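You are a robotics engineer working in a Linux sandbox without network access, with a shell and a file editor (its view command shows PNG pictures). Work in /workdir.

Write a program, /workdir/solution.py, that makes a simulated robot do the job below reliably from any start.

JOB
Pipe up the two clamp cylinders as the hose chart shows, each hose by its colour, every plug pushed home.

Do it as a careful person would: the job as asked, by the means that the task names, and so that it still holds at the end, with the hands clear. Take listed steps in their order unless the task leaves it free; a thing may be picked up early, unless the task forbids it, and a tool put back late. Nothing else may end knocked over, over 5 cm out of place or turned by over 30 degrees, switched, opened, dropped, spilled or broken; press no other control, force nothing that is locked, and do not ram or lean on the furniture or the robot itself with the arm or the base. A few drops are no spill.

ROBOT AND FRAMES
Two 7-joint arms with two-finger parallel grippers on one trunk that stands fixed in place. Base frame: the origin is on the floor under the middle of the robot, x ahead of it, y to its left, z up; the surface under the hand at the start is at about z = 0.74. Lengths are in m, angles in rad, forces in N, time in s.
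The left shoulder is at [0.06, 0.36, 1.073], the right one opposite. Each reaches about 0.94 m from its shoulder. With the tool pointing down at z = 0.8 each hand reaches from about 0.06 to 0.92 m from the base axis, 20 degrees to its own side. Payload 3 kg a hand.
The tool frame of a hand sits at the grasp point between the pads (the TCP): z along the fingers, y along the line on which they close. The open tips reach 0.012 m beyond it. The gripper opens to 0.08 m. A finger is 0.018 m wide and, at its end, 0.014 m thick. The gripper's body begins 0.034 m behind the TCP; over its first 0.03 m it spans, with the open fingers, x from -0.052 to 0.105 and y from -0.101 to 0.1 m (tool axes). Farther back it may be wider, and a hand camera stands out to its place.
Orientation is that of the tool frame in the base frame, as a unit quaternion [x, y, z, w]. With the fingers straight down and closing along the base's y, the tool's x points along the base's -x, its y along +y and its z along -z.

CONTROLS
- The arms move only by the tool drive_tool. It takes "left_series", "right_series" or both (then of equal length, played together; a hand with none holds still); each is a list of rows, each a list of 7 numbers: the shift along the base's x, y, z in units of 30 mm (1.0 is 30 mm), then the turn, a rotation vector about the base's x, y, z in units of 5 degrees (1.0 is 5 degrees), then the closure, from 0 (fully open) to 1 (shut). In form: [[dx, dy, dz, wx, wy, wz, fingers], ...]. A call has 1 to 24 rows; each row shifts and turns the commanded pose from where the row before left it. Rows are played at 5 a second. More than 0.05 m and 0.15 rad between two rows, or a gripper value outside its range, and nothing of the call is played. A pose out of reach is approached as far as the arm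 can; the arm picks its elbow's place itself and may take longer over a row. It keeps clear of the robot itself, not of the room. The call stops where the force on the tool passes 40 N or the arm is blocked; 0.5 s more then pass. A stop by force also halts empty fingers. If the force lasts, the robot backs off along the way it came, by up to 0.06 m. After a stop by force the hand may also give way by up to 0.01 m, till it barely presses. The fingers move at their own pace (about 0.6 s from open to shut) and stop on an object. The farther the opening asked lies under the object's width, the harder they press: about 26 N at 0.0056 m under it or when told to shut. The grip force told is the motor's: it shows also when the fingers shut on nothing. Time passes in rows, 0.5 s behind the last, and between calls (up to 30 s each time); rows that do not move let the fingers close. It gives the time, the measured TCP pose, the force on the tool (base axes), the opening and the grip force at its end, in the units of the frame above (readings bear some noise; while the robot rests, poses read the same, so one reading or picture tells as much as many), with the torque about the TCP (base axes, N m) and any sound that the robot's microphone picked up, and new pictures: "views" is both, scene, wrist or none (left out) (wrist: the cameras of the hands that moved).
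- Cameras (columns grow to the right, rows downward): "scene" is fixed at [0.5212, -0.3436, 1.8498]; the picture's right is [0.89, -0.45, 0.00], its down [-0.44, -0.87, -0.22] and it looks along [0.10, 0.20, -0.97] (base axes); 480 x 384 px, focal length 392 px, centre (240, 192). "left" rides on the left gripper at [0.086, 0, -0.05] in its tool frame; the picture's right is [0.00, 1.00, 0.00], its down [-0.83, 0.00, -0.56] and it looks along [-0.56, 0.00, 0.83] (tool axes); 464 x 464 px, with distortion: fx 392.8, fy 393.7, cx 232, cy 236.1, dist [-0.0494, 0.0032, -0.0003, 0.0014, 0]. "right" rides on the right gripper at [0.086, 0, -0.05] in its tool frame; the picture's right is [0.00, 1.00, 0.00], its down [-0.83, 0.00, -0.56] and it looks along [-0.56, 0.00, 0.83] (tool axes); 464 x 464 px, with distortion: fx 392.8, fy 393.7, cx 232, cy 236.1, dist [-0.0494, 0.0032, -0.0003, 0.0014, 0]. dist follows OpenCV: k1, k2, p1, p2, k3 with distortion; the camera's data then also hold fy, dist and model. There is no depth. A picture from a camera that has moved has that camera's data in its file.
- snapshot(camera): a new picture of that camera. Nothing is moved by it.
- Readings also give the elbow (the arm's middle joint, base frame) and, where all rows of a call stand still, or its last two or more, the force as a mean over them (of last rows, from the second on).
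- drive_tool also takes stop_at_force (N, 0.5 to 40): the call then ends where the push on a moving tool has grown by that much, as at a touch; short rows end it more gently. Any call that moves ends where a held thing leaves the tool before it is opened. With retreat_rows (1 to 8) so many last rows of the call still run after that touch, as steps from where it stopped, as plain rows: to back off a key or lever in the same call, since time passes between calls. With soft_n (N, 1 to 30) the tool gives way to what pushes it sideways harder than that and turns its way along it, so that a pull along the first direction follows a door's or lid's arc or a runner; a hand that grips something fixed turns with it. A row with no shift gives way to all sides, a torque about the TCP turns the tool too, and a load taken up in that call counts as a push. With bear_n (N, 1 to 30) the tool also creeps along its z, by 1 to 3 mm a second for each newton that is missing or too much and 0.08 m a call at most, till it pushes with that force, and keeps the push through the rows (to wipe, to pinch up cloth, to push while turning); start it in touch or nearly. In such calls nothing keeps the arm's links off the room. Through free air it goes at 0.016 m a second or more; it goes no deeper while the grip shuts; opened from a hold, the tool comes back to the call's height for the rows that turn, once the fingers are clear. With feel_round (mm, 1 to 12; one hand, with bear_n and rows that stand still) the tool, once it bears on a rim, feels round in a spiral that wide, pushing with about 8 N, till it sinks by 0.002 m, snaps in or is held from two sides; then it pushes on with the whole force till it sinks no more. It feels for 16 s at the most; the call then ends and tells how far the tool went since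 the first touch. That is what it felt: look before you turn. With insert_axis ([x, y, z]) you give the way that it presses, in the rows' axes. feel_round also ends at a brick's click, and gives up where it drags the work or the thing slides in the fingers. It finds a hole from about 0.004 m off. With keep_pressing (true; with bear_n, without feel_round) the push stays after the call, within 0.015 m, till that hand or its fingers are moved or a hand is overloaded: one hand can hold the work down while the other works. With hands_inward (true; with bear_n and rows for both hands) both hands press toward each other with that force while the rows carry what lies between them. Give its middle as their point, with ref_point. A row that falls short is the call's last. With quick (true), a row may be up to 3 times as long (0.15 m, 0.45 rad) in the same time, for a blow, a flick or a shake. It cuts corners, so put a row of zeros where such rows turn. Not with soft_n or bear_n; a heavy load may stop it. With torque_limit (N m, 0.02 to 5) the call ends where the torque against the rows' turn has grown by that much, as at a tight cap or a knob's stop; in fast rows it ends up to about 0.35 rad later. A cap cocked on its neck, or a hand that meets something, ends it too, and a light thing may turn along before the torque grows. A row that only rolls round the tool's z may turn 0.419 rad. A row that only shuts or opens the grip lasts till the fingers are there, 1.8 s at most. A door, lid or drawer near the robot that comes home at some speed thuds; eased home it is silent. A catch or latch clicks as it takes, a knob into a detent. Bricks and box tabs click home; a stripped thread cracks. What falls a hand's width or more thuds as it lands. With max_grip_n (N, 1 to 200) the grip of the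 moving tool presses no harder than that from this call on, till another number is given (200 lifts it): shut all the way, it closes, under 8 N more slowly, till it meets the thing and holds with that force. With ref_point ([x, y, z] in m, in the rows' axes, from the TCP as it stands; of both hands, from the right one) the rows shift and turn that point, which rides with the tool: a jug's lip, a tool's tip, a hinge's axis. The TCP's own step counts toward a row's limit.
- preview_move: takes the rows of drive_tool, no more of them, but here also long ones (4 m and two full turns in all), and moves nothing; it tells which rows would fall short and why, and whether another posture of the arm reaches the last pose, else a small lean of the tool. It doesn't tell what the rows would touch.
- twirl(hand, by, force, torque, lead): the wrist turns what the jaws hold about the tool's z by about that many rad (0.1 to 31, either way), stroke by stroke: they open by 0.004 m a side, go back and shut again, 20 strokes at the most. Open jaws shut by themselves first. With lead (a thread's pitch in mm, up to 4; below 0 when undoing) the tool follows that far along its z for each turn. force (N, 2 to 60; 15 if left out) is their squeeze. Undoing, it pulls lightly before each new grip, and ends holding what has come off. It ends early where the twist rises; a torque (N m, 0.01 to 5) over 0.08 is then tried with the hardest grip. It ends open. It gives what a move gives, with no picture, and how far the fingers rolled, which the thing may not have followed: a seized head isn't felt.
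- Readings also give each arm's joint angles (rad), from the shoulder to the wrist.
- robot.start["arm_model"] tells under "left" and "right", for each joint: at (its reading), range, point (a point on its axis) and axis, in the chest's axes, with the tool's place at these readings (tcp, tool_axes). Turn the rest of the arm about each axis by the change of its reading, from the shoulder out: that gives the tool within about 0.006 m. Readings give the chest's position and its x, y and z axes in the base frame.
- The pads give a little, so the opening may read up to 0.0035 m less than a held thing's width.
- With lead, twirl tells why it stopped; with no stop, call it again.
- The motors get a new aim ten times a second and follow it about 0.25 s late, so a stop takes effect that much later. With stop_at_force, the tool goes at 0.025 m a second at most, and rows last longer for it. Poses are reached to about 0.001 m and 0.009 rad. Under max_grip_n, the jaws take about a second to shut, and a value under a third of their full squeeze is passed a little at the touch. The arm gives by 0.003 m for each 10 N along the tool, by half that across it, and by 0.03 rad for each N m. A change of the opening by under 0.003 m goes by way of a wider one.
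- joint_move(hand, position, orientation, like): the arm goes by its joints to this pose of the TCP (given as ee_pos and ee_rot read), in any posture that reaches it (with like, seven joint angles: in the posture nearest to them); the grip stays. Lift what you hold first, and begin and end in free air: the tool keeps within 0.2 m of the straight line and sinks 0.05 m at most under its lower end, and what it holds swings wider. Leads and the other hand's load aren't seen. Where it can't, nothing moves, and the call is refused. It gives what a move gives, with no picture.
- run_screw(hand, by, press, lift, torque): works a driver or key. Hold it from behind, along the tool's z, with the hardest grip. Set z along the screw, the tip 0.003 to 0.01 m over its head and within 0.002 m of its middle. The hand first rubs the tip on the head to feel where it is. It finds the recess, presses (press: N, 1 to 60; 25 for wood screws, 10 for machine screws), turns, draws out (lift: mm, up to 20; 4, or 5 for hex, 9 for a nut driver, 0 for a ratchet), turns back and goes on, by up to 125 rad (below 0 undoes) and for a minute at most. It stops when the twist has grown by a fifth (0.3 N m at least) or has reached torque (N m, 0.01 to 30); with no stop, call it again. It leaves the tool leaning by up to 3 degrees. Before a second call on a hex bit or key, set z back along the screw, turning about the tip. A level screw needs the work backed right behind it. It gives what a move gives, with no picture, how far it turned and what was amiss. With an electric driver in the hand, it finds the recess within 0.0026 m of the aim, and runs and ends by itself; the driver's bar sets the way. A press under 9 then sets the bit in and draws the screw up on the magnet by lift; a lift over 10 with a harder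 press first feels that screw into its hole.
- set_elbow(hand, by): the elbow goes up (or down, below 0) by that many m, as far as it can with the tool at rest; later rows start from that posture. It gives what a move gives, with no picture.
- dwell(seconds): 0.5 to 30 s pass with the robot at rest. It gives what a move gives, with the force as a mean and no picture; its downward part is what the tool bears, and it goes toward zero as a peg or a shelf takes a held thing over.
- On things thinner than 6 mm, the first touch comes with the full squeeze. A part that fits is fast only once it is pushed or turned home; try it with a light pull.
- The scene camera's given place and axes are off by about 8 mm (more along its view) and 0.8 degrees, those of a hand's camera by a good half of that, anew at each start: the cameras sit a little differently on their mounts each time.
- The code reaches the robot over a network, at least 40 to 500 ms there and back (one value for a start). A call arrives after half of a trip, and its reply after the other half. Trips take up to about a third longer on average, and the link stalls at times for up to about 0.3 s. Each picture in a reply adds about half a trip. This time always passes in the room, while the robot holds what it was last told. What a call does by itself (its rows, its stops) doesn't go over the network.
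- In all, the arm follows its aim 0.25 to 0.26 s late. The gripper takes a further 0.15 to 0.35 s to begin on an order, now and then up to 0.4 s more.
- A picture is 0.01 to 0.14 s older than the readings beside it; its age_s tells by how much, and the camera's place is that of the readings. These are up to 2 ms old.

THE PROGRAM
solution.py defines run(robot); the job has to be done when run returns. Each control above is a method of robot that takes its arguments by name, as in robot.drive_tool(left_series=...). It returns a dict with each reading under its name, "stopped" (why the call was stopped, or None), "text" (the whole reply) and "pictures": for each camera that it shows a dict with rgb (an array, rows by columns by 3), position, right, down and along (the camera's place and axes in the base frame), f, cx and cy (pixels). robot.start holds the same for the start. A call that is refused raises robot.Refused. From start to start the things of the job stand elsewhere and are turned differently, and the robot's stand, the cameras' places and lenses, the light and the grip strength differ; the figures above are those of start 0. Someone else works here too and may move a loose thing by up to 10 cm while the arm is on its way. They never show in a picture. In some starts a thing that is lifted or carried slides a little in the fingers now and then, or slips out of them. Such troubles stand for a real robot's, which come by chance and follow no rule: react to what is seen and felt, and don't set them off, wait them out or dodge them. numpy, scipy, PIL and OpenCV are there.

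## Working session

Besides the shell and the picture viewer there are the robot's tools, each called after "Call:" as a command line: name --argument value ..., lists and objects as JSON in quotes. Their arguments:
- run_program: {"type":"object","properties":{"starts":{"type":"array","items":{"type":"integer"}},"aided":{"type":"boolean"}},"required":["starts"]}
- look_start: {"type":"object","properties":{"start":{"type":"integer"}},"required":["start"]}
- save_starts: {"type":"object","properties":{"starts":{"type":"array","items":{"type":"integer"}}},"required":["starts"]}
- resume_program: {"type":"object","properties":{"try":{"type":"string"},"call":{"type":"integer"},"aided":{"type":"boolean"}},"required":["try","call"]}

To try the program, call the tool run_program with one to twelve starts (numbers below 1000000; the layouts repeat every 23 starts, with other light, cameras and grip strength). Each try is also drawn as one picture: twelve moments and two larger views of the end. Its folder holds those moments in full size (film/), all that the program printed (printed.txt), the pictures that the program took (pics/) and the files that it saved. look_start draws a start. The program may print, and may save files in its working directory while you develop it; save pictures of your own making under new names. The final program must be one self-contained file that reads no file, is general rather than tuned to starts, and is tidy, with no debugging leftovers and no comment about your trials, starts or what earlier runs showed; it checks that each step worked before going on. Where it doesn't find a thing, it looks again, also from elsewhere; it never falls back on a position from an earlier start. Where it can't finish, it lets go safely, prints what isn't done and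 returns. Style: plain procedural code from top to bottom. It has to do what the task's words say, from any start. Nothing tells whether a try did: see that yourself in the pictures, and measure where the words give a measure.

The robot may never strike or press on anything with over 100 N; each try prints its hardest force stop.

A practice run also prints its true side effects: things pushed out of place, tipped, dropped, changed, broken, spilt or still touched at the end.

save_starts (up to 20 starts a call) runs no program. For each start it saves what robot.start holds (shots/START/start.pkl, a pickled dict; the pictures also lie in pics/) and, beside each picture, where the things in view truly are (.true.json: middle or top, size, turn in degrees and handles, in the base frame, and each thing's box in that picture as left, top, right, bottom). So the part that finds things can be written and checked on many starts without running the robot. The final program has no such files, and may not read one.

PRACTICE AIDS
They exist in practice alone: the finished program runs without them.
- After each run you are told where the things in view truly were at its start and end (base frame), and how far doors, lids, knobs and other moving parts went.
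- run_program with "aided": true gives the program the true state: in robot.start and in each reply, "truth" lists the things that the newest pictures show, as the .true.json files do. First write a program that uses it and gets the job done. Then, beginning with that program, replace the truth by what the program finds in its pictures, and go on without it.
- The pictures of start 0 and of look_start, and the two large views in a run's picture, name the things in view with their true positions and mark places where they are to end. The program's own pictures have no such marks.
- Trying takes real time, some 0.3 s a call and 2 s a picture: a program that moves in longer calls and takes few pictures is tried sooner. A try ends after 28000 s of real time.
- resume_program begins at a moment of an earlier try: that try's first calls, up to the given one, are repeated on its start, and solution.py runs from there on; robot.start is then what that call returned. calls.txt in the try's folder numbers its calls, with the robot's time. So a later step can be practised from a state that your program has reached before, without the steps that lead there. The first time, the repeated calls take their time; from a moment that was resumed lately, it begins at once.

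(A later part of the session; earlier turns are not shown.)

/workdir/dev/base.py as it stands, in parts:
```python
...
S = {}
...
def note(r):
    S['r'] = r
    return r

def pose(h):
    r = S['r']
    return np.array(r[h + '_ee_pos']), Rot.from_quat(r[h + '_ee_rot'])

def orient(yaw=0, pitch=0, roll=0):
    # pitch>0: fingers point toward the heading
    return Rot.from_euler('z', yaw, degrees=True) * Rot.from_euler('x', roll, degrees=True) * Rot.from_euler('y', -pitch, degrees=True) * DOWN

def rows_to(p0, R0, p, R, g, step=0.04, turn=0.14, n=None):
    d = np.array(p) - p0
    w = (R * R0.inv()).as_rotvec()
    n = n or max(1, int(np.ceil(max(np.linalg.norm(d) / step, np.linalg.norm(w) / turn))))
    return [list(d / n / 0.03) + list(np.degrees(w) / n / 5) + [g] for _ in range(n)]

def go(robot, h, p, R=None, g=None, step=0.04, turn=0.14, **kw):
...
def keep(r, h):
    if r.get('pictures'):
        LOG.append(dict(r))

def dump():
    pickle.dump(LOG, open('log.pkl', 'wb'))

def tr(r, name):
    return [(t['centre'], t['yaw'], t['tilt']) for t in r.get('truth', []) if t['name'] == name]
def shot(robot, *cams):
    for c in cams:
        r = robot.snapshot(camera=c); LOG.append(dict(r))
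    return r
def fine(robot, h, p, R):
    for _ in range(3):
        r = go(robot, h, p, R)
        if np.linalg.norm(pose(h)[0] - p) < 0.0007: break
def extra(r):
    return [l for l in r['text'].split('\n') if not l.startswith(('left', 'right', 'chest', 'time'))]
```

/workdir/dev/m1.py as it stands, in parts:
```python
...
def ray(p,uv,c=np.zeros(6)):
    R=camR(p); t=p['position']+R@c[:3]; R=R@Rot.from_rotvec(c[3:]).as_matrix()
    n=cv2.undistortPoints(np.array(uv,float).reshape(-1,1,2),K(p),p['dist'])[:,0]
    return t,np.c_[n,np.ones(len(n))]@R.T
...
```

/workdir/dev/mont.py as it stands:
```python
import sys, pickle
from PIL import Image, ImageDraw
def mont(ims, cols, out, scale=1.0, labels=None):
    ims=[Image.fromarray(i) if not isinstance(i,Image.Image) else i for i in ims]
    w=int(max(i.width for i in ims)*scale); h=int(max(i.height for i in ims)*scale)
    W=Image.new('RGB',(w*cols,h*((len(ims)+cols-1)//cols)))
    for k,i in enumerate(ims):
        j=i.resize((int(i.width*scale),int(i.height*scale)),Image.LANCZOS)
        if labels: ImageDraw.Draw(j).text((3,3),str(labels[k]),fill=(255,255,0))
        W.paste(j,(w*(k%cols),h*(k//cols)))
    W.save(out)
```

Call:
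run_program --starts '[0]' --aided true

```text
start 0: the program ran to its end; ended at 73 s after 61 calls; force stops 0; side effects: none; picture: runs/006_start0/film.png
truly, at the start (base frame, m): blue hose middle [0.74, 0.148, 0.749]; blue plug middle [0.888, 0.245, 0.747], turned -76.0 degrees; blue plug middle [0.653, -0.008, 0.747], turned 165.0 degrees; yellow hose middle [0.693, -0.386, 0.743]; yellow plug middle [0.726, -0.204, 0.747], turned -11.0 degrees; yellow plug middle [0.652, -0.567, 0.747], turned 169.0 degrees; green hose middle [0.607, 0.201, 0.743]; green plug middle [0.614, 0.386, 0.747], turned -4.0 degrees; green plug middle [0.59, 0.017, 0.747], turned 176.0 degrees; white hose middle [0.649, -0.181, 0.743]; white plug middle [0.626, 0.003, 0.747], turned 7.0 degrees; white plug middle [0.669, -0.365, 0.747], turned -173.0 degrees; red hose middle [0.684, 0.19, 0.743]; red plug middle [0.655, 0.373, 0.747], turned 4.0 degrees; red plug middle [0.706, 0.007, 0.747], turned -173.0 degrees
truly, at the end (base frame, m): blue hose middle [0.74, 0.148, 0.749]; blue plug middle [0.888, 0.245, 0.747], turned -76.0 degrees; blue plug middle [0.653, -0.008, 0.747], turned 165.0 degrees; yellow hose middle [0.693, -0.386, 0.743]; yellow plug middle [0.726, -0.204, 0.747], turned -11.0 degrees; yellow plug middle [0.652, -0.567, 0.747], turned 169.0 degrees; green hose middle [0.591, -0.072, 0.729]; green plug middle [0.752, -0.079, 0.785], turned -93.0 degrees; white hose middle [0.649, -0.181, 0.743]; white plug middle [0.626, 0.003, 0.747], turned 7.0 degrees; red hose middle [0.684, 0.19, 0.743]; red plug middle [0.655, 0.373, 0.747], turned 4.0 degrees; red plug middle [0.706, 0.007, 0.747], turned -173.0 degrees; hose chart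 middle [1.078, -0.063, 0.873], turned -79.0 degrees
02, 0.792] [-3.82, 2.51, 0.64] [0.01, 0.02, 0.07] 0.0131 None []
9 [0.7402, -0.0803, 0.7919] [-5.67, 2.76, 1.6] [0.05, 0.04, 0.05] 0.0131 None []
10 [0.741, -0.0803, 0.7919] [-6.06, 4.21, 2.22] [0.01, 0.01, 0.12] 0.0131 None []
11 [0.7412, -0.0803, 0.7919] [-6.85, 2.98, 1.64] [0.01, 0.0, 0.08] 0.0131 None []
[([0.746, -0.08, 0.785], -89.0, 91), ([0.522, -0.057, 0.58], 60.0, 1)]
12 [0.7417, -0.0803, 0.792] [-8.28, 4.0, 2.6] [0.0, -0.02, 0.1] 0.0131 None []
13 [0.7425, -0.0803, 0.7918] [-11.35, 6.3, 2.72] [0.05, 0.01, 0.15] 0.0131 None []
14 [0.7425, -0.0803, 0.7918] [-11.43, 5.61, 2.47] [0.06, 0.01, 0.16] 0.0131 None []
15 [0.7448, -0.0806, 0.7921] [-9.06, 6.04, 2.26] [0.03, 0.01, 0.12] 0.0131 None []
16 [0.7467, -0.0802, 0.7919] [-9.46, 5.78, 1.91] [0.04, -0.01, 0.11] 0.0131 None ['heard: snap']
17 [0.7468, -0.0802, 0.7919] [-10.83, 5.85, 2.72] [0.02, 0.01, 0.11] 0.0131 None []
[([0.752, -0.08, 0.785], -89.0, 90), ([0.519, -0.068, 0.586], 70.0, 3)]
18 [0.7468, -0.0803, 0.7919] [-15.58, 8.16, 5.72] [0.07, -0.02, 0.15] 0.0131 None []
19 [0.7469, -0.0803, 0.792] [-18.49, 8.62, 5.02] [0.06, 0.04, 0.11] 0.0131 None []
20 [0.7469, -0.0802, 0.792] [-22.23, 9.31, 6.09] [0.08, 0.04, 0.11] 0.0131 None []
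21 [0.7469, -0.0802, 0.792] [-22.64, 8.97, 5.82] [0.1, 0.01, 0.15] 0.0131 None []
22 [0.747, -0.0802, 0.7919] [-27.22, 10.42, 8.06] [0.04, 0.03, 0.15] 0.0131 None []
[([0.752, -0.08, 0.785], -89.0, 90), ([0.519, -0.068, 0.586], 70.0, 3)]
0 [0.747, -0.0802, 0.7919] [-23.11, 9.64, 7.26] [0.04, 0.07, 0.14] 0.0131 None []
1 [0.747, -0.0802, 0.7919] [-19.9, 7.87, 6.11] [0.08, 0.06, 0.11] 0.0131 None []
2 [0.747, -0.0802, 0.7918] [-14.35, 5.94, 3.62] [0.06, 0.1, 0.08] 0.0131 None []
3 [0.7469, -0.0802, 0.7918] [-10.5, 5.53, 2.79] [0.05, 0.07, 0.05] 0.0131 None []
4 [0.7469, -0.0802, 0.7918] [-10.63, 6.02, 2.71] [0.03, 0.07, 0.08] 0.0131 None []
5 [0.7469, -0.0801, 0.7918] [-7.23, 3.96, 1.56] [0.04, 0.08, 0.02] 0.0131 None []
6 [0.7469, -0.08, 0.7918] [-3.85, 1.83, 0.52] [0.0, 0.04, 0.03] 0.0131 None []
7 [0.7468, -0.08, 0.7917] [0.12, 0.36, -0.29] [0.01, 0.06, -0.03] 0.0131 None []
8 [0.7468, -0.08, 0.7917] [4.31, -0.47, -0.87] [0.02, 0.04, -0.06] 0.0131 None []
9 [0.7467, -0.0799, 0.7917] [7.58, -2.63, -1.98] [0.0, -0.01, -0.05] 0.0131 None []
go left [ 0.7467 -0.0799  0.7917] err [0. 0. 0.] [0. 0. 0.] F [-0.8, -0.2, 0.4] w 0.0201 t 70.8
go left [0.7167 0.0201 0.9917] err [-4.1 -1.1  2.1] [0. 0. 0.] F [0.4, 0.3, 0.7] w 0.0201 t 72.7
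[([0.752, -0.079, 0.785], -93.0, 88)]
```

```bash
cd /workdir; head -38 runs/006_start0/printed.txt | cut -c1-170
```

```text
go right [ 0.68 -0.28  0.87] err [-0.9  0.5  1.2] [-0.11 -0.26 -0.18] F [-1.2, 0.8, 0.5] w 0.0798 t 2.4
go left [0.6137 0.381  0.807 ] err [0.8 0.5 0.2] [-0.13 -0.03 -0.09] F [-0.7, -0.5, -0.1] w 0.0277 t 5.2
go left [0.6137 0.381  0.767 ] err [0.2 0.1 0.6] [-0.11  0.12  0.01] F [0.5, -0.4, 0.0] w 0.0277 t 6.3
stopped stopped in row 6 (left hand): the force on the tool changed by as much as was asked; the commanded pose now lies on the row's line, as far along as the tool got
go left [0.6137 0.381  0.747 ] err [-0.2 -0.   7.1] [ 0.28 -0.16  0.14] F [-0.1, 0.1, 0.1] w 0.0277 t 8.1
go left [0.6135 0.381  0.7551] err [-0.5 -1.2 -0.9] [-0.11  0.12  0.01] F [0.5, -1.2, -0.4] w 0.0277 t 9.0
go left [0.613  0.3798 0.7542] err [ 0.6  1.  -0.1] [-0.11  0.12  0.01] F [-0.4, -0.3, 0.6] w 0.0131 t 10.3
26.6
off [ 1.61519818e-03 -5.02628923e-05  6.91709852e-03] [([0.614, 0.386, 0.747], -4.0, 90), ([0.59, 0.017, 0.747], 176.0, 90)]
go left [0.6136 0.3168 0.8341] err [-1.  -0.5 -0.3] [ 0.37 -0.07  0.07] F [-0.2, -0.4, 0.7] w 0.0131 t 11.6
[([0.613, 0.322, 0.827], -4.0, 91), ([0.588, -0.026, 0.747], 164.0, 90)]
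go left [0.6136 0.2208 0.9541] err [ 0.8 -1.7  0.8] [-0.2   0.04 -0.  ] F [0.1, 0.1, -0.8] w 0.0131 t 13.2
[([0.615, 0.225, 0.948], -4.0, 90), ([0.586, -0.045, 0.747], 165.0, 90)]
go left [0.6136 0.1408 1.0541] err [-1.2  0.6  0.6] [-0.2   0.04 -0.  ] F [0.1, -0.1, -1.2] w 0.0131 t 14.8
[([0.613, 0.147, 1.047], -4.0, 90), ([0.603, 0.026, 0.753], 166.0, 60)]
go left [0.68 0.1  1.  ] err [-0.3  0.5 -1.1] [-0.34 -0.51 -0.04] F [0.1, -0.6, -0.7] w 0.0131 t 17.8
[([0.685, 0.1, 0.992], -90.0, 91), ([0.585, 0.016, 0.751], 73.0, 68)]
go left [ 0.7117 -0.0804  0.8311] err [2.  1.1 0.5] [0.11 0.41 0.01] F [-0.4, 1.0, -0.3] w 0.0131 t 20.2
go left [ 0.7317 -0.0804  0.7911] err [-0.7  0.1 -0.4] [-0.13  0.07  0.1 ] F [0.0, 0.3, 1.1] w 0.0131 t 21.1
go left [ 0.7317 -0.0804  0.7911] err [-0.2 -0.9 -0.7] [ 0.4  -0.06 -0.41] F [0.2, -0.5, 0.5] w 0.0131 t 21.9
go left [ 0.7317 -0.0804  0.7911] err [-0.1 -0.5  0.5] [-0.24 -0.29  0.08] F [-0.7, 0.2, 1.0] w 0.0131 t 22.7
[([0.737, -0.081, 0.784], -89.0, 91), ([0.566, 0.04, 0.747], -31.0, 90)] [ 0.73683012 -0.08095026  0.78450055]
0 [0.7325, -0.0814, 0.7914] [0.09, -0.15, -0.07] [0.02, -0.02, -0.04] 0.0131 None []
1 [0.7338, -0.0811, 0.7912] [0.11, 0.15, -0.39] [0.01, 0.03, 0.01] 0.0131 None []
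2 [0.7346, -0.0813, 0.7915] [0.06, 0.07, -0.38] [-0.01, -0.01, 0.01] 0.0131 None []
3 [0.7359, -0.0808, 0.7916] [-0.13, -0.41, -0.36] [-0.04, 0.0, 0.0] 0.0131 None []
4 [0.736, -0.0807, 0.7916] [-0.06, -0.02, -0.09] [-0.02, 0.01, -0.01] 0.0131 None []
5 [0.7372, -0.0801, 0.7918] [-0.09, 0.43, 0.68] [0.04, -0.04, 0.03] 0.0131 None []
[([0.743, -0.08, 0.785], -90.0, 91), ([0.55, -0.183, 0.603], 72.0, 42)]
6 [0.738, -0.0805, 0.7918] [-1.81, 1.63, 0.37] [0.01, -0.01, 0.04] 0.0131 None []
7 [0.7394, -0.0802, 0.792] [-2.63, 2.44, 0.6] [0.02, 0.02, 0.07] 0.0131 None []
8 [0.7395, -0.0802, 0.792] [-3.82, 2.51, 0.64] [0.01, 0.02, 0.07] 0.0131 None []
9 [0.7402, -0.0803, 0.7919] [-5.67, 2.76, 1.6] [0.05, 0.04, 0.05] 0.0131 None []
10 [0.741, -0.0803, 0.7919] [-6.06, 4.21, 2.22] [0.01, 0.01, 0.12] 0.0131 None []
11 [0.7412, -0.0803, 0.7919] [-6.85, 2.98, 1.64] [0.01, 0.0, 0.08] 0.0131 None []
[([0.746, -0.08, 0.785], -89.0, 91), ([0.522, -0.057, 0.58], 60.0, 1)]
12 [0.7417, -0.0803, 0.792] [-8.28, 4.0, 2.6] [0.0, -0.02, 0.1] 0.0131 None []
13 [0.7425, -0.0803, 0.7918] [-11.35, 6.3, 2.72] [0.05, 0.01, 0.15] 0.0131 None []
```

View /workdir/runs/006_start0/film.png

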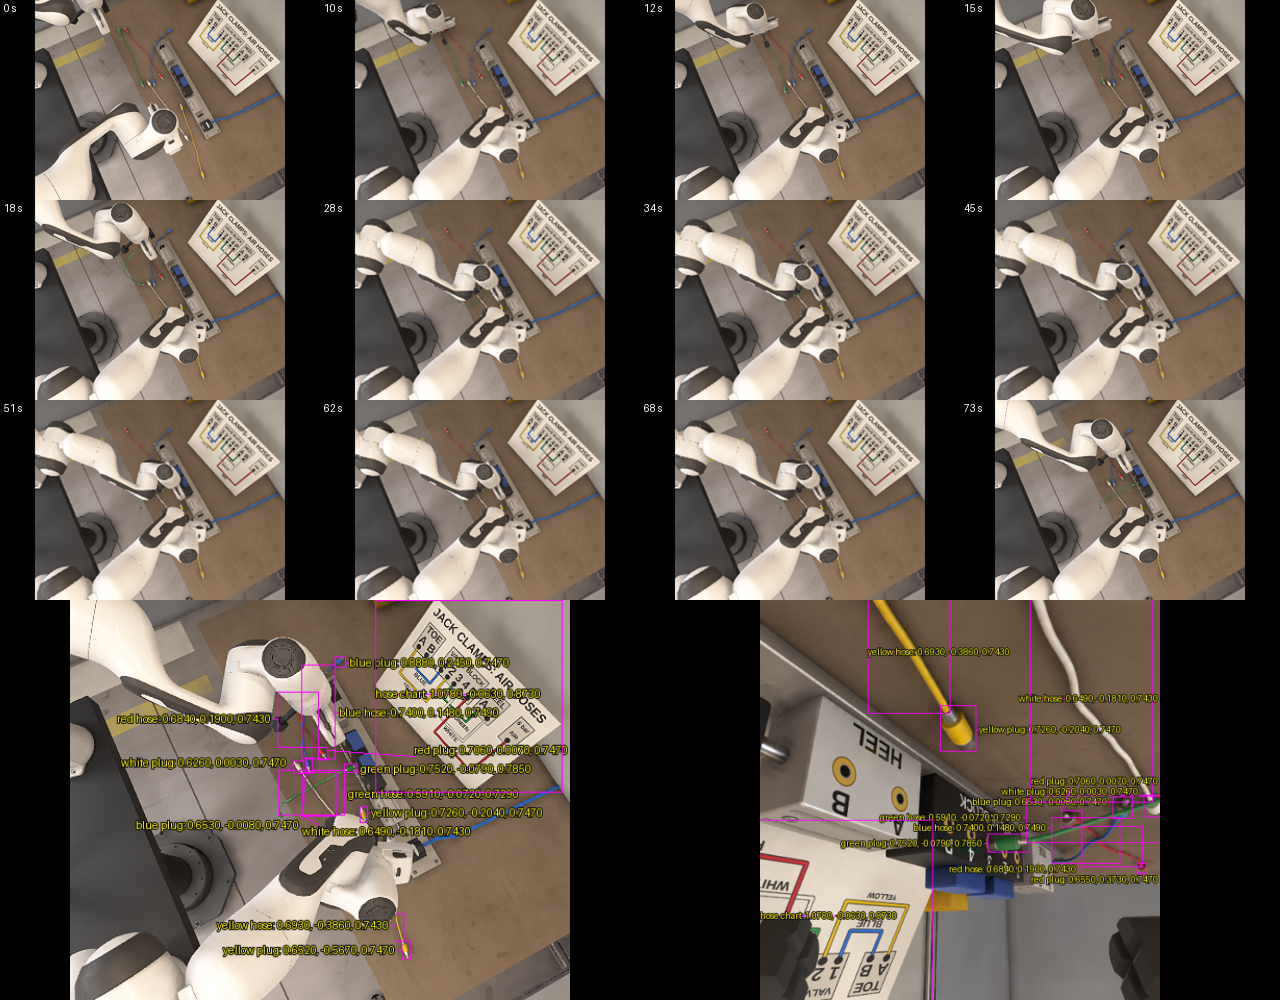

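```bash
cd /workdir/dev; python3 -c "
from mont import *
L=pickle.load(open('../runs/006_start0/log.pkl','rb'))
ims=[];lab=[]
for i,r in enumerate(L):
    for c,p in r['pictures'].items():
        if c=='left': ims.append(p['rgb'][::-1,::-1]); lab.append(i)
print(lab)
s=[0,1,4,6]
mont([ims[k][0:260,102:362] for k in s],4,'../v/a.png',1.5,[lab[k] for k in s])"
cat > m3.py <<'EOF'
from m1 import *
import json
offs=np.array([-0.3555,-0.2525,-0.2085,-0.1505,-0.1155,-0.0805,-0.0455,-0.0105,0.0675,0.1115])+0.0805
def rings2(p):
    out=[]
    im=cv2.resize(p['rgb'].astype(np.float32),None,fx=3,fy=3,interpolation=cv2.INTER_CUBIC)
    y=((im[...,0]+im[...,1])/2-im[...,2])
    for th in (20,28,36,45,55):
        m=(y>th).astype(np.uint8)
        cs,h=cv2.findContours(m,cv2.RETR_CCOMP,cv2.CHAIN_APPROX_NONE)
        if h is None: continue
        for c,hh in zip(cs,h[0]):
            if hh[3]>=0 or hh[2]<0 or len(c)<40 or len(c)>400: continue
            e=cv2.fitEllipse(c); a=cv2.contourArea(c)
            if abs(a/(np.pi*e[1][0]*e[1][1]/4)-1)>0.03: continue
            o=((e[0][0]+.5)/3-.5,(e[0][1]+.5)/3-.5)
            if all(np.hypot(o[0]-q[0],o[1]-q[1])>3 for q in out): out.append(o)
    return out
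res={}
for s in range(23):
    d=pickle.load(open(f'../shots/{s}/start.pkl','rb'))
    P=[]
    for c in ('left','right'):
        p=d['pictures'][c]
        for o in rings2(p):
            t,v=ray(p,o,np.array([0,0,0.01,0,0,0])); P.append((t+v[0]*(0.784-t[2])/v[0,2])[:2])
    P=np.array(P); best=(0,)
    for q in P:
        for k in range(10):
            for a in np.radians(np.arange(-12,12,0.5)):
                u=np.array([-np.sin(a),np.cos(a)]); M=q+(offs-offs[k])[:,None]*u
                D=np.linalg.norm(M[:,None]-P[None],axis=2).min(1); sc=np.exp(-(D/0.008)**2).sum()
                if sc>best[0]: best=(sc,M[5],a)
    res[s]=best
    T={}
    for c in ['scene','left','right']:
        for t in json.load(open(f'../shots/{s}/pics/000_{c}.true.json'))['things']:
            if 'plug' in t['name']: T[(t['name'],tuple(t['centre']))]=t
    a=best[2]; R=np.array([[np.cos(a),np.sin(a)],[-np.sin(a),np.cos(a)]])
    o=['%s%d,%d'%(k[0][0],*np.round(R@(np.array(k[1][:2])-best[1])*100*[-1,1])) for k in sorted(T)]
    print(s,len(P),round(best[0],1),np.round(best[1],3),round(np.degrees(best[2]),1),' '.join(o))
pickle.dump(res,open('panels.pkl','wb'))
EOF
python3 m3.py
```

```text
[0, 1, 2, 4, 6, 8, 10, 15, 17]
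0 9 8.6 [ 0.762 -0.08 ] -0.5 b11,7 b-12,33 g17,10 g15,46 r11,45 r6,9 w14,8 w9,-29 y11,-49 y3,-12
1 9 7.8 [0.766 0.07 ] 1.0 b13,9 b10,46 g13,31 g12,-5 r9,2 r5,39 w9,-9 w5,-46 y19,-2 y15,-39
2 7 6.0 [ 0.767 -0.03 ] 0.5 b12,3 b1,38 g17,7 g10,44 r8,34 r7,-3 w17,1 w5,-34 y14,-42 y12,-5
3 9 7.5 [ 0.764 -0.032] 0.5 b12,42 b12,5 g18,5 g17,42 r17,-6 r13,31 w10,-8 w8,-44 y14,-43 y4,-7
4 10 8.6 [0.771 0.069] 0.5 b7,49 b4,12 g15,10 g15,47 r7,36 r7,-1 w11,-2 y11,-11
5 9 5.8 [0.765 0.013] 0.0 b11,43 b9,6 g18,36 g16,-1 r14,42 r13,5 w8,-9 y12,-8
6 10 9.0 [ 0.764 -0.03 ] 0.0 b10,6 b2,42 g15,8 g12,45 r7,37 r4,0 w9,-10 w2,-47 y17,-8 y13,-45
7 11 6.0 [ 0.758 -0.033] -2.0 b11,6 b10,43 g18,39 g15,2 r7,41 r4,4 w7,-6 w2,-42 y16,-44 y14,-7
8 11 9.3 [ 0.762 -0.031] 0.5 b8,13 b-1,49 g18,39 g13,2 r6,6 r2,43 w8,-10 w-3,-45 y6,-43 y2,-6
9 10 8.7 [ 0.767 -0.028] 0.0 b21,16 b-2,41 g18,13 g6,48 r10,-1 r-6,27 w16,1 w6,-34 y5,-42 y5,-5
10 11 5.5 [0.765 0.062] 0.5 b11,44 b11,7 g16,14 g7,50 r4,5 r0,42 w16,2 w3,-33 y4,-12
11 11 6.1 [ 0.756 -0.018] -0.5 b11,13 b-2,46 g15,9 g14,46 r12,39 r6,2 w14,-1 w11,-38 y18,-7 y16,-44
12 6 3.2 [ 0.752 -0.034] -1.0 b18,28 b17,-9 g15,10 g10,47 r7,4 r5,41 w15,1 w8,-35 y15,-41 y11,-5
13 8 6.0 [ 0.772 -0.09 ] -1.0 b12,8 b0,43 g20,41 g19,4 r10,46 r6,9 w15,-3 w12,-40 y11,2 y7,-35
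14 11 9.0 [ 0.764 -0.028] 1.0 b9,44 b10,7 g18,40 g14,3 r6,8 r5,45 w10,-11 w-1,-47 y19,-40 y17,-4
15 6 4.4 [ 0.758 -0.033] 1.0 b6,48 b3,11 g15,39 g13,2 r4,5 r3,42 w7,-45 w6,-9 y15,-4 y13,-41
16 12 5.9 [ 0.764 -0.039] 0.0 b11,10 b1,46 g18,39 g16,2 r7,46 r6,9 w7,-9 w-1,-45 y18,-34 y12,2
17 10 5.9 [ 0.758 -0.034] -1.0 b12,8 b11,45 g16,47 g15,10 r11,-8 r5,29 w17,1 w11,-35 y4,-4 y2,-41
18 12 7.6 [ 0.761 -0.033] 0.5 b9,29 b3,-8 g13,10 g13,47 r4,5 r2,42 w10,-3 w6,-39 y12,-37 y3,-1
19 9 7.9 [ 0.764 -0.032] 0.0 b13,42 b12,5 g19,34 g15,-3 r7,8 r0,44 w17,-42 w7,-6 y13,-49 y4,-13
20 12 8.2 [0.759 0.017] -0.5 b12,42 b11,5 g18,9 g18,46 r11,-4 r4,33 w6,-2 w4,-39 y3,-11 y-2,-48
21 12 7.4 [ 0.764 -0.036] 0.5 b10,45 b9,7 g16,46 g15,9 r13,2 r4,38 w8,-43 w6,-6 y18,-2
22 13 7.9 [ 0.766 -0.034] -1.5 b12,39 b10,3 g19,38 g14,2 r3,6 r4,43 w6,-6 w0,-42 y12,-10 y10,-47
```

View /workdir/v/a.png

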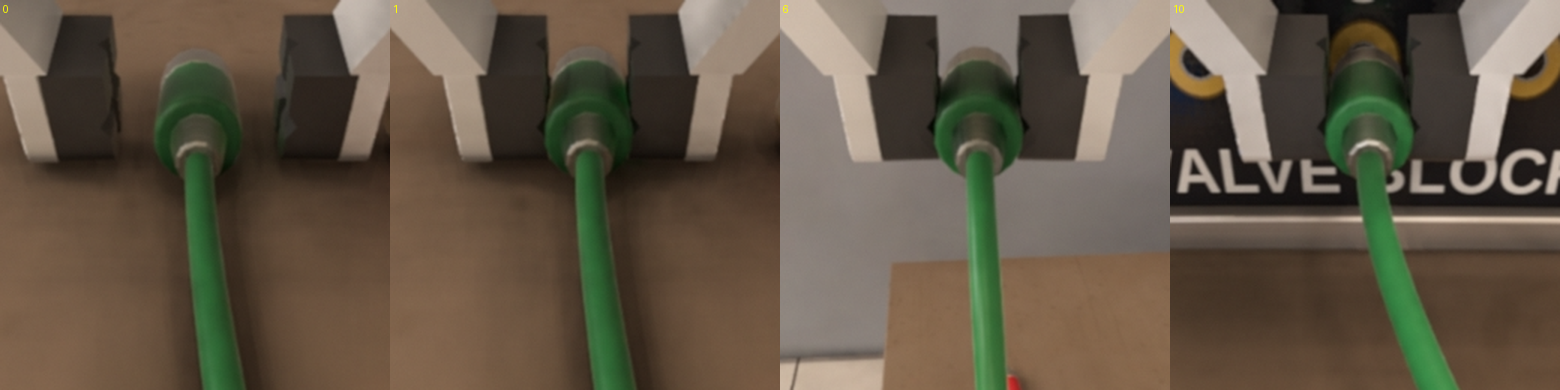

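```bash
cd /workdir/dev; cat >> base.py <<'EOF'

def go2(robot, way, **kw):
    # way: list of dicts hand -> (p, R)
    cur = {h: pose(h) for h in way[0]}
    rows = {h: [] for h in way[0]}
    for w in way:
        n = max(len(rows_to(*cur[h], *w[h], 0)) for h in w)
        for h in w:
            rows[h] += rows_to(*cur[h], *w[h], S.get('g' + h, 0), n=n); cur[h] = (np.array(w[h][0]), w[h][1])
    n = len(rows[h])
    for i in range(0, n, 24):
        r = note(robot.drive_tool(**{h + '_series': rows[h][i:i + 24] for h in rows}, **(kw if i + 24 >= n else {})))
        if r['stopped']: print('stopped', r['stopped']); break
    for h in rows:
        p1, R1 = pose(h)
        print('go2', h, np.round(p1, 3), 'err', np.round((p1 - cur[h][0]) * 1000, 1), np.round(np.degrees((R1 * cur[h][1].inv()).magnitude()), 2), 'F', r[h + '_force'], 'w', r[h + '_width'], 't', r['time'], r[h + '_joint angles'], extra(r))
    keep(r, h)
    return r
EOF
cat > e3.py <<'EOF'
def push(robot, h, N):
    r = note(robot.drive_tool(**{h + '_series': [[0, 0, 0, 0, 0, 0, 1]] * 10}, bear_n=18, insert_axis=[1, 0, 0], feel_round=4, views='wrist')); keep(r, h)
    print('push', r['time'], r[h + '_ee_pos'], r[h + '_force'], r['stopped'], extra(r), tr(r, N))
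def run(robot):
    note(robot.start)
    go(robot, 'right', [0.62, -0.2, 0.95], orient(-90, 0))
    go2(robot, [{'right': ([0.64, -0.12, 0.9], orient(-90, -75))}])
    h = 'left'; N = 'red plug'
    hd = np.array([np.cos(np.radians(94)), np.sin(np.radians(94)), 0])
    c = np.array([0.655, 0.373, 0.747]) - 0.005 * hd
    R = orient(94, 15)
    go(robot, h, c + [0, 0, 0.06], R, 0.7)
    fine(robot, h, c + [0, 0, 0.02], R)
    r = go(robot, h, c + [0, 0, 0.0], R, step=0.003, stop_at_force=3)
    r = go(robot, h, pose(h)[0], R, 1.0, views='wrist')
    p, R1 = pose(h)
    off = R1.inv().apply(c - p); print('off', off, tr(r, N))
    R = orient(90, 15)
    go(robot, h, p + [0, 0.12, 0.06], R, views='scene')
    go(robot, h, [0.66, 0.5, 1.18], R, views='scene')
    r = go(robot, h, [0.64, 0.12, 1.18], R, step=0.025, views='scene')
    for k in range(10):
        r = shot(robot, 'right'); t = tr(r, N); print(r.get('time'), t)
        if k > 3: note(robot.dwell(seconds=1.3))
    print([x for x in r['truth'] if x['name'].startswith('red')])
    c2 = min((np.array(x[0]) for x in t), key=lambda v: v[2]) + [0, 0, 0.005]
    R2 = orient(-90, -75)
    g = c2 - R2.apply([0, 0, 0.004])
    for d in [0.08, 0.04, 0.0]:
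        r = go(robot, 'right', g - R2.apply([0, 0, d]), R2, 0.3, views='wrist'); print(tr(r, N))
    r = go(robot, 'right', g, R2, 1, views='wrist'); print(tr(r, N))
    off2 = pose('right')[1].inv().apply(c2 - pose('right')[0]); print(off2)
    p1 = pose('left')[0]; p2 = pose('right')[0]
    way = []
    for s in np.linspace(0, 1, 5)[1:]:
        a = np.arctan2(p1[2] - p2[2], p1[1] - p2[1]) * (1 - s); d = np.linalg.norm(p1 - p2) * (1 - s) + 0.3 * s
        q = p2 * (1 - s) + s * np.array([0.64, -0.1, 0.9])
        way.append({'right': (q, orient(-90, -75 + 90 * s)), 'left': (q + [0, d * np.cos(a), d * np.sin(a)], R)})
    r = go2(robot, way, views='both'); print(tr(r, N))
    R0 = orient(0, 15)
    port = np.array([0.7654, -0.3555, 0.784])
    pre = port - [0.0275 + 0.005, 0, 0] - R0.apply(off2)
    go2(robot, [{'right': (pre + [-0.03, 0, 0.09], R0), 'left': ([0.63, -0.08, 0.88], orient(70, 15))},
                {'right': (pre, R0), 'left': ([0.63, -0.08, 0.83], orient(70, 15))}], views='both')
    fine(robot, 'right', pre, R0); print(tr(shot(robot, 'right'), N))
    push(robot, 'right', N)
    go(robot, 'right', pose('right')[0] - [0.004, 0, 0], None)
    go(robot, 'right', pose('right')[0], None, 0.72)
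    go(robot, 'right', pose('right')[0] + [-0.01, 0, 0.08], None, views='wrist')
    go(robot, 'right', [0.6, -0.5, 1.0], None)
    port = np.array([0.7654, -0.1505, 0.784])
    for roll in [0, -8, -14, -20]:
        R0 = orient(0, 15, roll)
        r = robot.preview_move(left_series=rows_to(*pose('left'), port - [0.0175, 0, 0] - R0.apply(off), R0, 1, n=8)); print(roll, r['text'])
    R0 = orient(0, 15, -14)
    pre = port - [0.0275 + 0.005, 0, 0] - R0.apply(off)
    go2(robot, [{'left': (pre + [-0.03, 0, 0.06], R0)}, {'left': (pre, R0)}], views='both')
    fine(robot, 'left', pre, R0); print(tr(shot(robot, 'left'), N))
    push(robot, 'left', N)
    go(robot, 'left', pose('left')[0] - [0.004, 0, 0], None)
    go(robot, 'left', pose('left')[0], None, 0.72)
    go(robot, 'left', pose('left')[0] + [-0.02, 0.02, 0.08], None, views='wrist')
    go(robot, 'left', [0.6, 0.4, 1.0], orient(), views='both')
    go(robot, 'right', [0.66, -0.25, 0.92], orient(), views='both')
    dump()
EOF
cat base.py e3.py > ../solution.py
```

```text
(no output)
```

Call:
run_program --starts '[0]' --aided true

```text
start 0: the program ran to its end; ended at 77 s after 57 calls; force stops 0; side effects: none; picture: runs/007_start0/film.png
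truly, at the start (base frame, m): blue hose middle [0.74, 0.148, 0.749]; blue plug middle [0.888, 0.245, 0.747], turned -76.0 degrees; blue plug middle [0.653, -0.008, 0.747], turned 165.0 degrees; yellow hose middle [0.693, -0.386, 0.743]; yellow plug middle [0.726, -0.204, 0.747], turned -11.0 degrees; yellow plug middle [0.652, -0.567, 0.747], turned 169.0 degrees; green hose middle [0.607, 0.201, 0.743]; green plug middle [0.614, 0.386, 0.747], turned -4.0 degrees; green plug middle [0.59, 0.017, 0.747], turned 176.0 degrees; white hose middle [0.649, -0.181, 0.743]; white plug middle [0.626, 0.003, 0.747], turned 7.0 degrees; white plug middle [0.669, -0.365, 0.747], turned -173.0 degrees; red hose middle [0.684, 0.19, 0.743]; red plug middle [0.655, 0.373, 0.747], turned 4.0 degrees; red plug middle [0.706, 0.007, 0.747], turned -173.0 degrees
truly, at the end (base frame, m): blue hose middle [0.732, 0.297, 0.746]; blue plug middle [0.899, 0.297, 0.747], turned 73.0 degrees; blue plug middle [0.619, 0.18, 0.747], turned -21.0 degrees; yellow hose middle [0.693, -0.386, 0.743]; yellow plug middle [0.726, -0.204, 0.747], turned -11.0 degrees; yellow plug middle [0.652, -0.567, 0.747], turned 169.0 degrees; green hose middle [0.606, 0.201, 0.743]; green plug middle [0.615, 0.386, 0.747], turned -5.0 degrees; green plug middle [0.591, 0.017, 0.747], turned 177.0 degrees; white hose middle [0.649, -0.181, 0.743]; white plug middle [0.623, 0.003, 0.747], turned 6.0 degrees; white plug middle [0.666, -0.365, 0.747], turned -173.0 degrees; red hose middle [0.67, -0.253, 0.759]; red plug middle [0.751, -0.15, 0.785], turned -90.0 degrees; red plug middle [0.752, -0.355, 0.784], turned -91.0 degrees
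w the measured one ['the right tool went since the first touch: [0.0061, 0.0, -0.0007]', 'heard: snap', 'stopped in row 10 (right hand): it sank and bears again, or is held from two sides; the commanded pose is now the measured one'] [([0.632, -0.075, 0.824], -20.0, 90), ([0.752, -0.355, 0.784], -91.0, 95)]
go right [ 0.7425 -0.3548  0.7865] err [ 3.8  0.  -0.1] [-0.   -0.23 -0.  ] F [9.5, -0.2, -2.8] w 0.013 t 53.8
go right [ 0.7463 -0.3548  0.7864] err [0.  0.  0.1] [-0.11  0.23 -0.02] F [0.7, 0.1, -0.1] w 0.0225 t 55.7
go right [ 0.7363 -0.3548  0.8665] err [-3.6 -0.2  0.2] [ 0.11 -0.11  0.02] F [0.0, -0.9, -0.6] w 0.0225 t 56.9
go right [ 0.6 -0.5  1. ] err [ 1.1  0.  -0.4] [-0.   -0.11 -0.  ] F [0.0, -0.6, -0.4] w 0.0225 t 58.7
0 left hand would fall short: row 7, 8 (row 7: the arm is stretched; short by 0.004 m and 0.017 rad; no clear posture reaches the last pose from here)
-8 every row is in reach
-14 every row is in reach
-20 every row is in reach
go2 left [ 0.732 -0.148  0.79 ] err [-1.1 -1.  -0.1] 0.32 F [0.1, 0.2, -0.2] w 0.0129 t 62.0 [0.485, 1.246, 0.283, 0.939, -0.323, 0.637, 0.791] []
go left [ 0.733  -0.1475  0.7906] err [ 1.  -0.2 -0.6] [-0.   -0.4  -0.06] F [0.0, -0.4, 0.0] w 0.0129 t 62.8
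go left [ 0.733  -0.1475  0.7906] err [-0.7  0.4  0.4] [ 0.22  0.05 -0.08] F [0.1, 0.2, 0.9] w 0.0129 t 63.6
go left [ 0.733  -0.1475  0.7906] err [0.2 0.1 0.2] [-0.25  0.28 -0.06] F [-1.0, 0.5, -0.9] w 0.0129 t 64.4
[([0.738, -0.149, 0.784], -89.0, 90), ([0.752, -0.355, 0.784], -91.0, 94)]
push 68.2 [0.7479, -0.1483, 0.7918] [0.0, 0.5, 1.0] stopped in row 10 (left hand): it sank and bears again, or is held from two sides; the commanded pose is now the measured one ['the left tool went since the first touch: [0.0068, 0.0001, 0.0002]', 'heard: snap', 'stopped in row 10 (left hand): it sank and bears again, or is held from two sides; the commanded pose is now the measured one'] [([0.752, -0.15, 0.785], -90.0, 90), ([0.752, -0.355, 0.784], -91.0, 94)]
go left [ 0.7439 -0.1483  0.7918] err [ 2.5  0.1 -0.2] [-0.21 -0.24 -0.11] F [9.4, -5.7, -2.4] w 0.0129 t 69.0
go left [ 0.7464 -0.1482  0.7916] err [0. 0. 0.] [0. 0. 0.] F [0.5, -0.7, 0.7] w 0.022 t 70.6
go left [ 0.7264 -0.1282  0.8716] err [-3.6 -0.1 -1.2] [0.1  0.13 0.11] F [-0.5, 0.6, -1.6] w 0.022 t 71.8
go left [0.6 0.4 1. ] err [1.2 0.4 1.7] [-0.23 -0.11 -0.11] F [-0.5, -0.1, -0.8] w 0.022 t 75.2
go right [ 0.66 -0.25  0.92] err [ 0.1 -0.6  0.2] [-0.23  0.11 -0.23] F [0.0, -0.3, 0.3] w 0.0225 t 77.2
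```

```bash
cd /workdir; sed -n '2p;11,37p' runs/007_start0/printed.txt | cut -c1-260; cd dev; python3 -c "
from mont import *
L=pickle.load(open('../runs/007_start0/log.pkl','rb'))
ims=[];lab=[]
for i,r in enumerate(L):
    for c,p in r['pictures'].items():
        lab.append((i,c))
print(lab)
s=[(3,'scene'),(13,'right'),(15,'right'),(17,'right'),(19,'scene'),(len(L)-1,'right')]
mont([L[i]['pictures'][c]['rgb'][::-1,::-1] if c!='scene' else L[i]['pictures'][c]['rgb'] for i,c in s],3,'../v/a.png',1.0,s)"
```

```text
go2 right [ 0.64  -0.119  0.9  ] err [-0.4  0.8 -0.1] 0.44 F [0.5, -0.1, 0.1] w 0.0798 t 5.6 [-0.265, 0.632, 0.429, 1.955, 1.344, 1.101, 0.646] []
go left [0.654  0.488  0.8141] err [-0.9 -1.4  1.5] [0.03 0.24 0.03] F [-0.1, -1.3, 0.4] w 0.0129 t 15.5
go left [0.66 0.5  1.18] err [ 0.   2.9 -2.1] [ 0.03  0.28 -0.29] F [1.4, -0.1, -1.2] w 0.0129 t 18.1
go left [0.64 0.12 1.18] err [ 0.4 -1.9 -0.1] [ 0.19 -0.22 -0.19] F [0.0, 0.6, -1.1] w 0.0129 t 22.0
None [([0.641, 0.122, 1.173], 0.0, 91), ([0.648, 0.016, 0.846], -163.0, 5)]
None [([0.641, 0.123, 1.173], 0.0, 91), ([0.647, 0.131, 0.845], -165.0, 17)]
None [([0.641, 0.123, 1.173], 0.0, 91), ([0.643, 0.158, 0.851], -166.0, 23)]
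None [([0.641, 0.123, 1.173], 0.0, 91), ([0.639, 0.146, 0.847], -166.0, 20)]
None [([0.641, 0.123, 1.173], 0.0, 91), ([0.635, 0.104, 0.84], -166.0, 11)]
None [([0.641, 0.123, 1.173], 0.0, 91), ([0.652, 0.115, 0.842], -165.0, 14)]
None [([0.641, 0.123, 1.173], 0.0, 91), ([0.63, -0.01, 0.852], -166.0, 11)]
None [([0.641, 0.123, 1.173], 0.0, 91), ([0.64, 0.073, 0.839], -165.0, 5)]
None [([0.641, 0.123, 1.173], 0.0, 91), ([0.652, 0.08, 0.839], -164.0, 7)]
None [([0.641, 0.123, 1.173], 0.0, 91), ([0.628, 0.028, 0.843], -166.0, 3)]
[{'name': 'red hose', 'centre': [0.636, 0.053, 1.027], 'corners': [[0.641, 0.102, 1.173], [0.628, 0.029, 0.863], [0.628, 0.029, 0.863], [0.641, 0.102, 1.173]], 'top_z': 1.173}, {'name': 'red plug', 'centre': [0.641, 0.123, 1.173], 'size': [0.014, 0.014, 0.045]
go right [ 0.628  -0.0531  0.8697] err [ 0.  -0.5 -0.8] [ 0.12 -0.28  0.09] F [0.4, -0.2, 0.5] w 0.0561 t 35.6
[([0.641, 0.123, 1.173], 0.0, 91), ([0.626, 0.021, 0.845], -166.0, 4)]
go right [ 0.628  -0.0145  0.8594] err [1.7 0.1 0. ] [-0.22  0.42  0.12] F [-0.6, -1.2, 0.6] w 0.0561 t 36.6
[([0.641, 0.123, 1.173], 0.0, 91), ([0.636, 0.042, 0.841], -165.0, 0)]
go right [0.628  0.0241 0.849 ] err [-0.2 -0.6  0.7] [ 0.   -0.29 -0.02] F [-0.4, -0.1, 0.2] w 0.0561 t 37.4
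[([0.641, 0.122, 1.173], 0.0, 91), ([0.654, 0.097, 0.84], -165.0, 11)]
go right [0.628  0.0241 0.849 ] err [-0.4  0.3 -0.5] [0.3  0.13 0.1 ] F [-0.6, 0.3, -0.2] w 0.013 t 38.8
[([0.641, 0.123, 1.173], 0.0, 91), ([0.627, 0.027, 0.843], -172.0, 3)]
[0.00043089 0.00040734 0.0036081 ]
go2 right [ 0.639 -0.1    0.9  ] err [-1.2  0.3  0.2] 0.26 F [-0.5, 0.4, -1.1] w 0.0129 t 42.0 [0.826, 0.557, -0.394, 1.778, -0.038, 0.96, 2.066] []
go2 left [0.639 0.199 0.9  ] err [-1.1 -1.1 -0.5] 0.4 F [-0.3, -0.1, -0.3] w 0.0129 t 42.0 [0.473, 0.422, -0.155, 1.953, -0.25, 0.869, 2.075] []
[([0.639, 0.204, 0.893], 1.0, 91), ([0.639, -0.105, 0.897], 180.0, 93)]
go2 right [ 0.734 -0.356  0.788] err [ 1.5 -0.2  0. ] 0.75 F [0.2, 0.1, 0.2] w 0.013 t 45.7 [-0.01, 0.724, 0.014, 1.892, -0.035, 0.258, 0.042] []
[(0, 'left'), (1, 'scene'), (2, 'scene'), (3, 'scene'), (4, 'right'), (5, 'right'), (6, 'right'), (7, 'right'), (8, 'right'), (9, 'right'), (10, 'right'), (11, 'right'), (12, 'right'), (13, 'right'), (14, 'right'), (15, 'right'), (16, 'right'), (17, 'right'), (18, 'scene'), (18, 'right'), (18, 'left'), (19, 'scene'), (19, 'right'), (19, 'left'), (20, 'right'), (21, 'right'), (22, 'right'), (23, 'scene'), (23, 'left'), (24, 'left'), (25, 'left'), (26, 'left'), (27, 'scene'), (27, 'left'), (28, 'scene'), (28, 'right')]
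```

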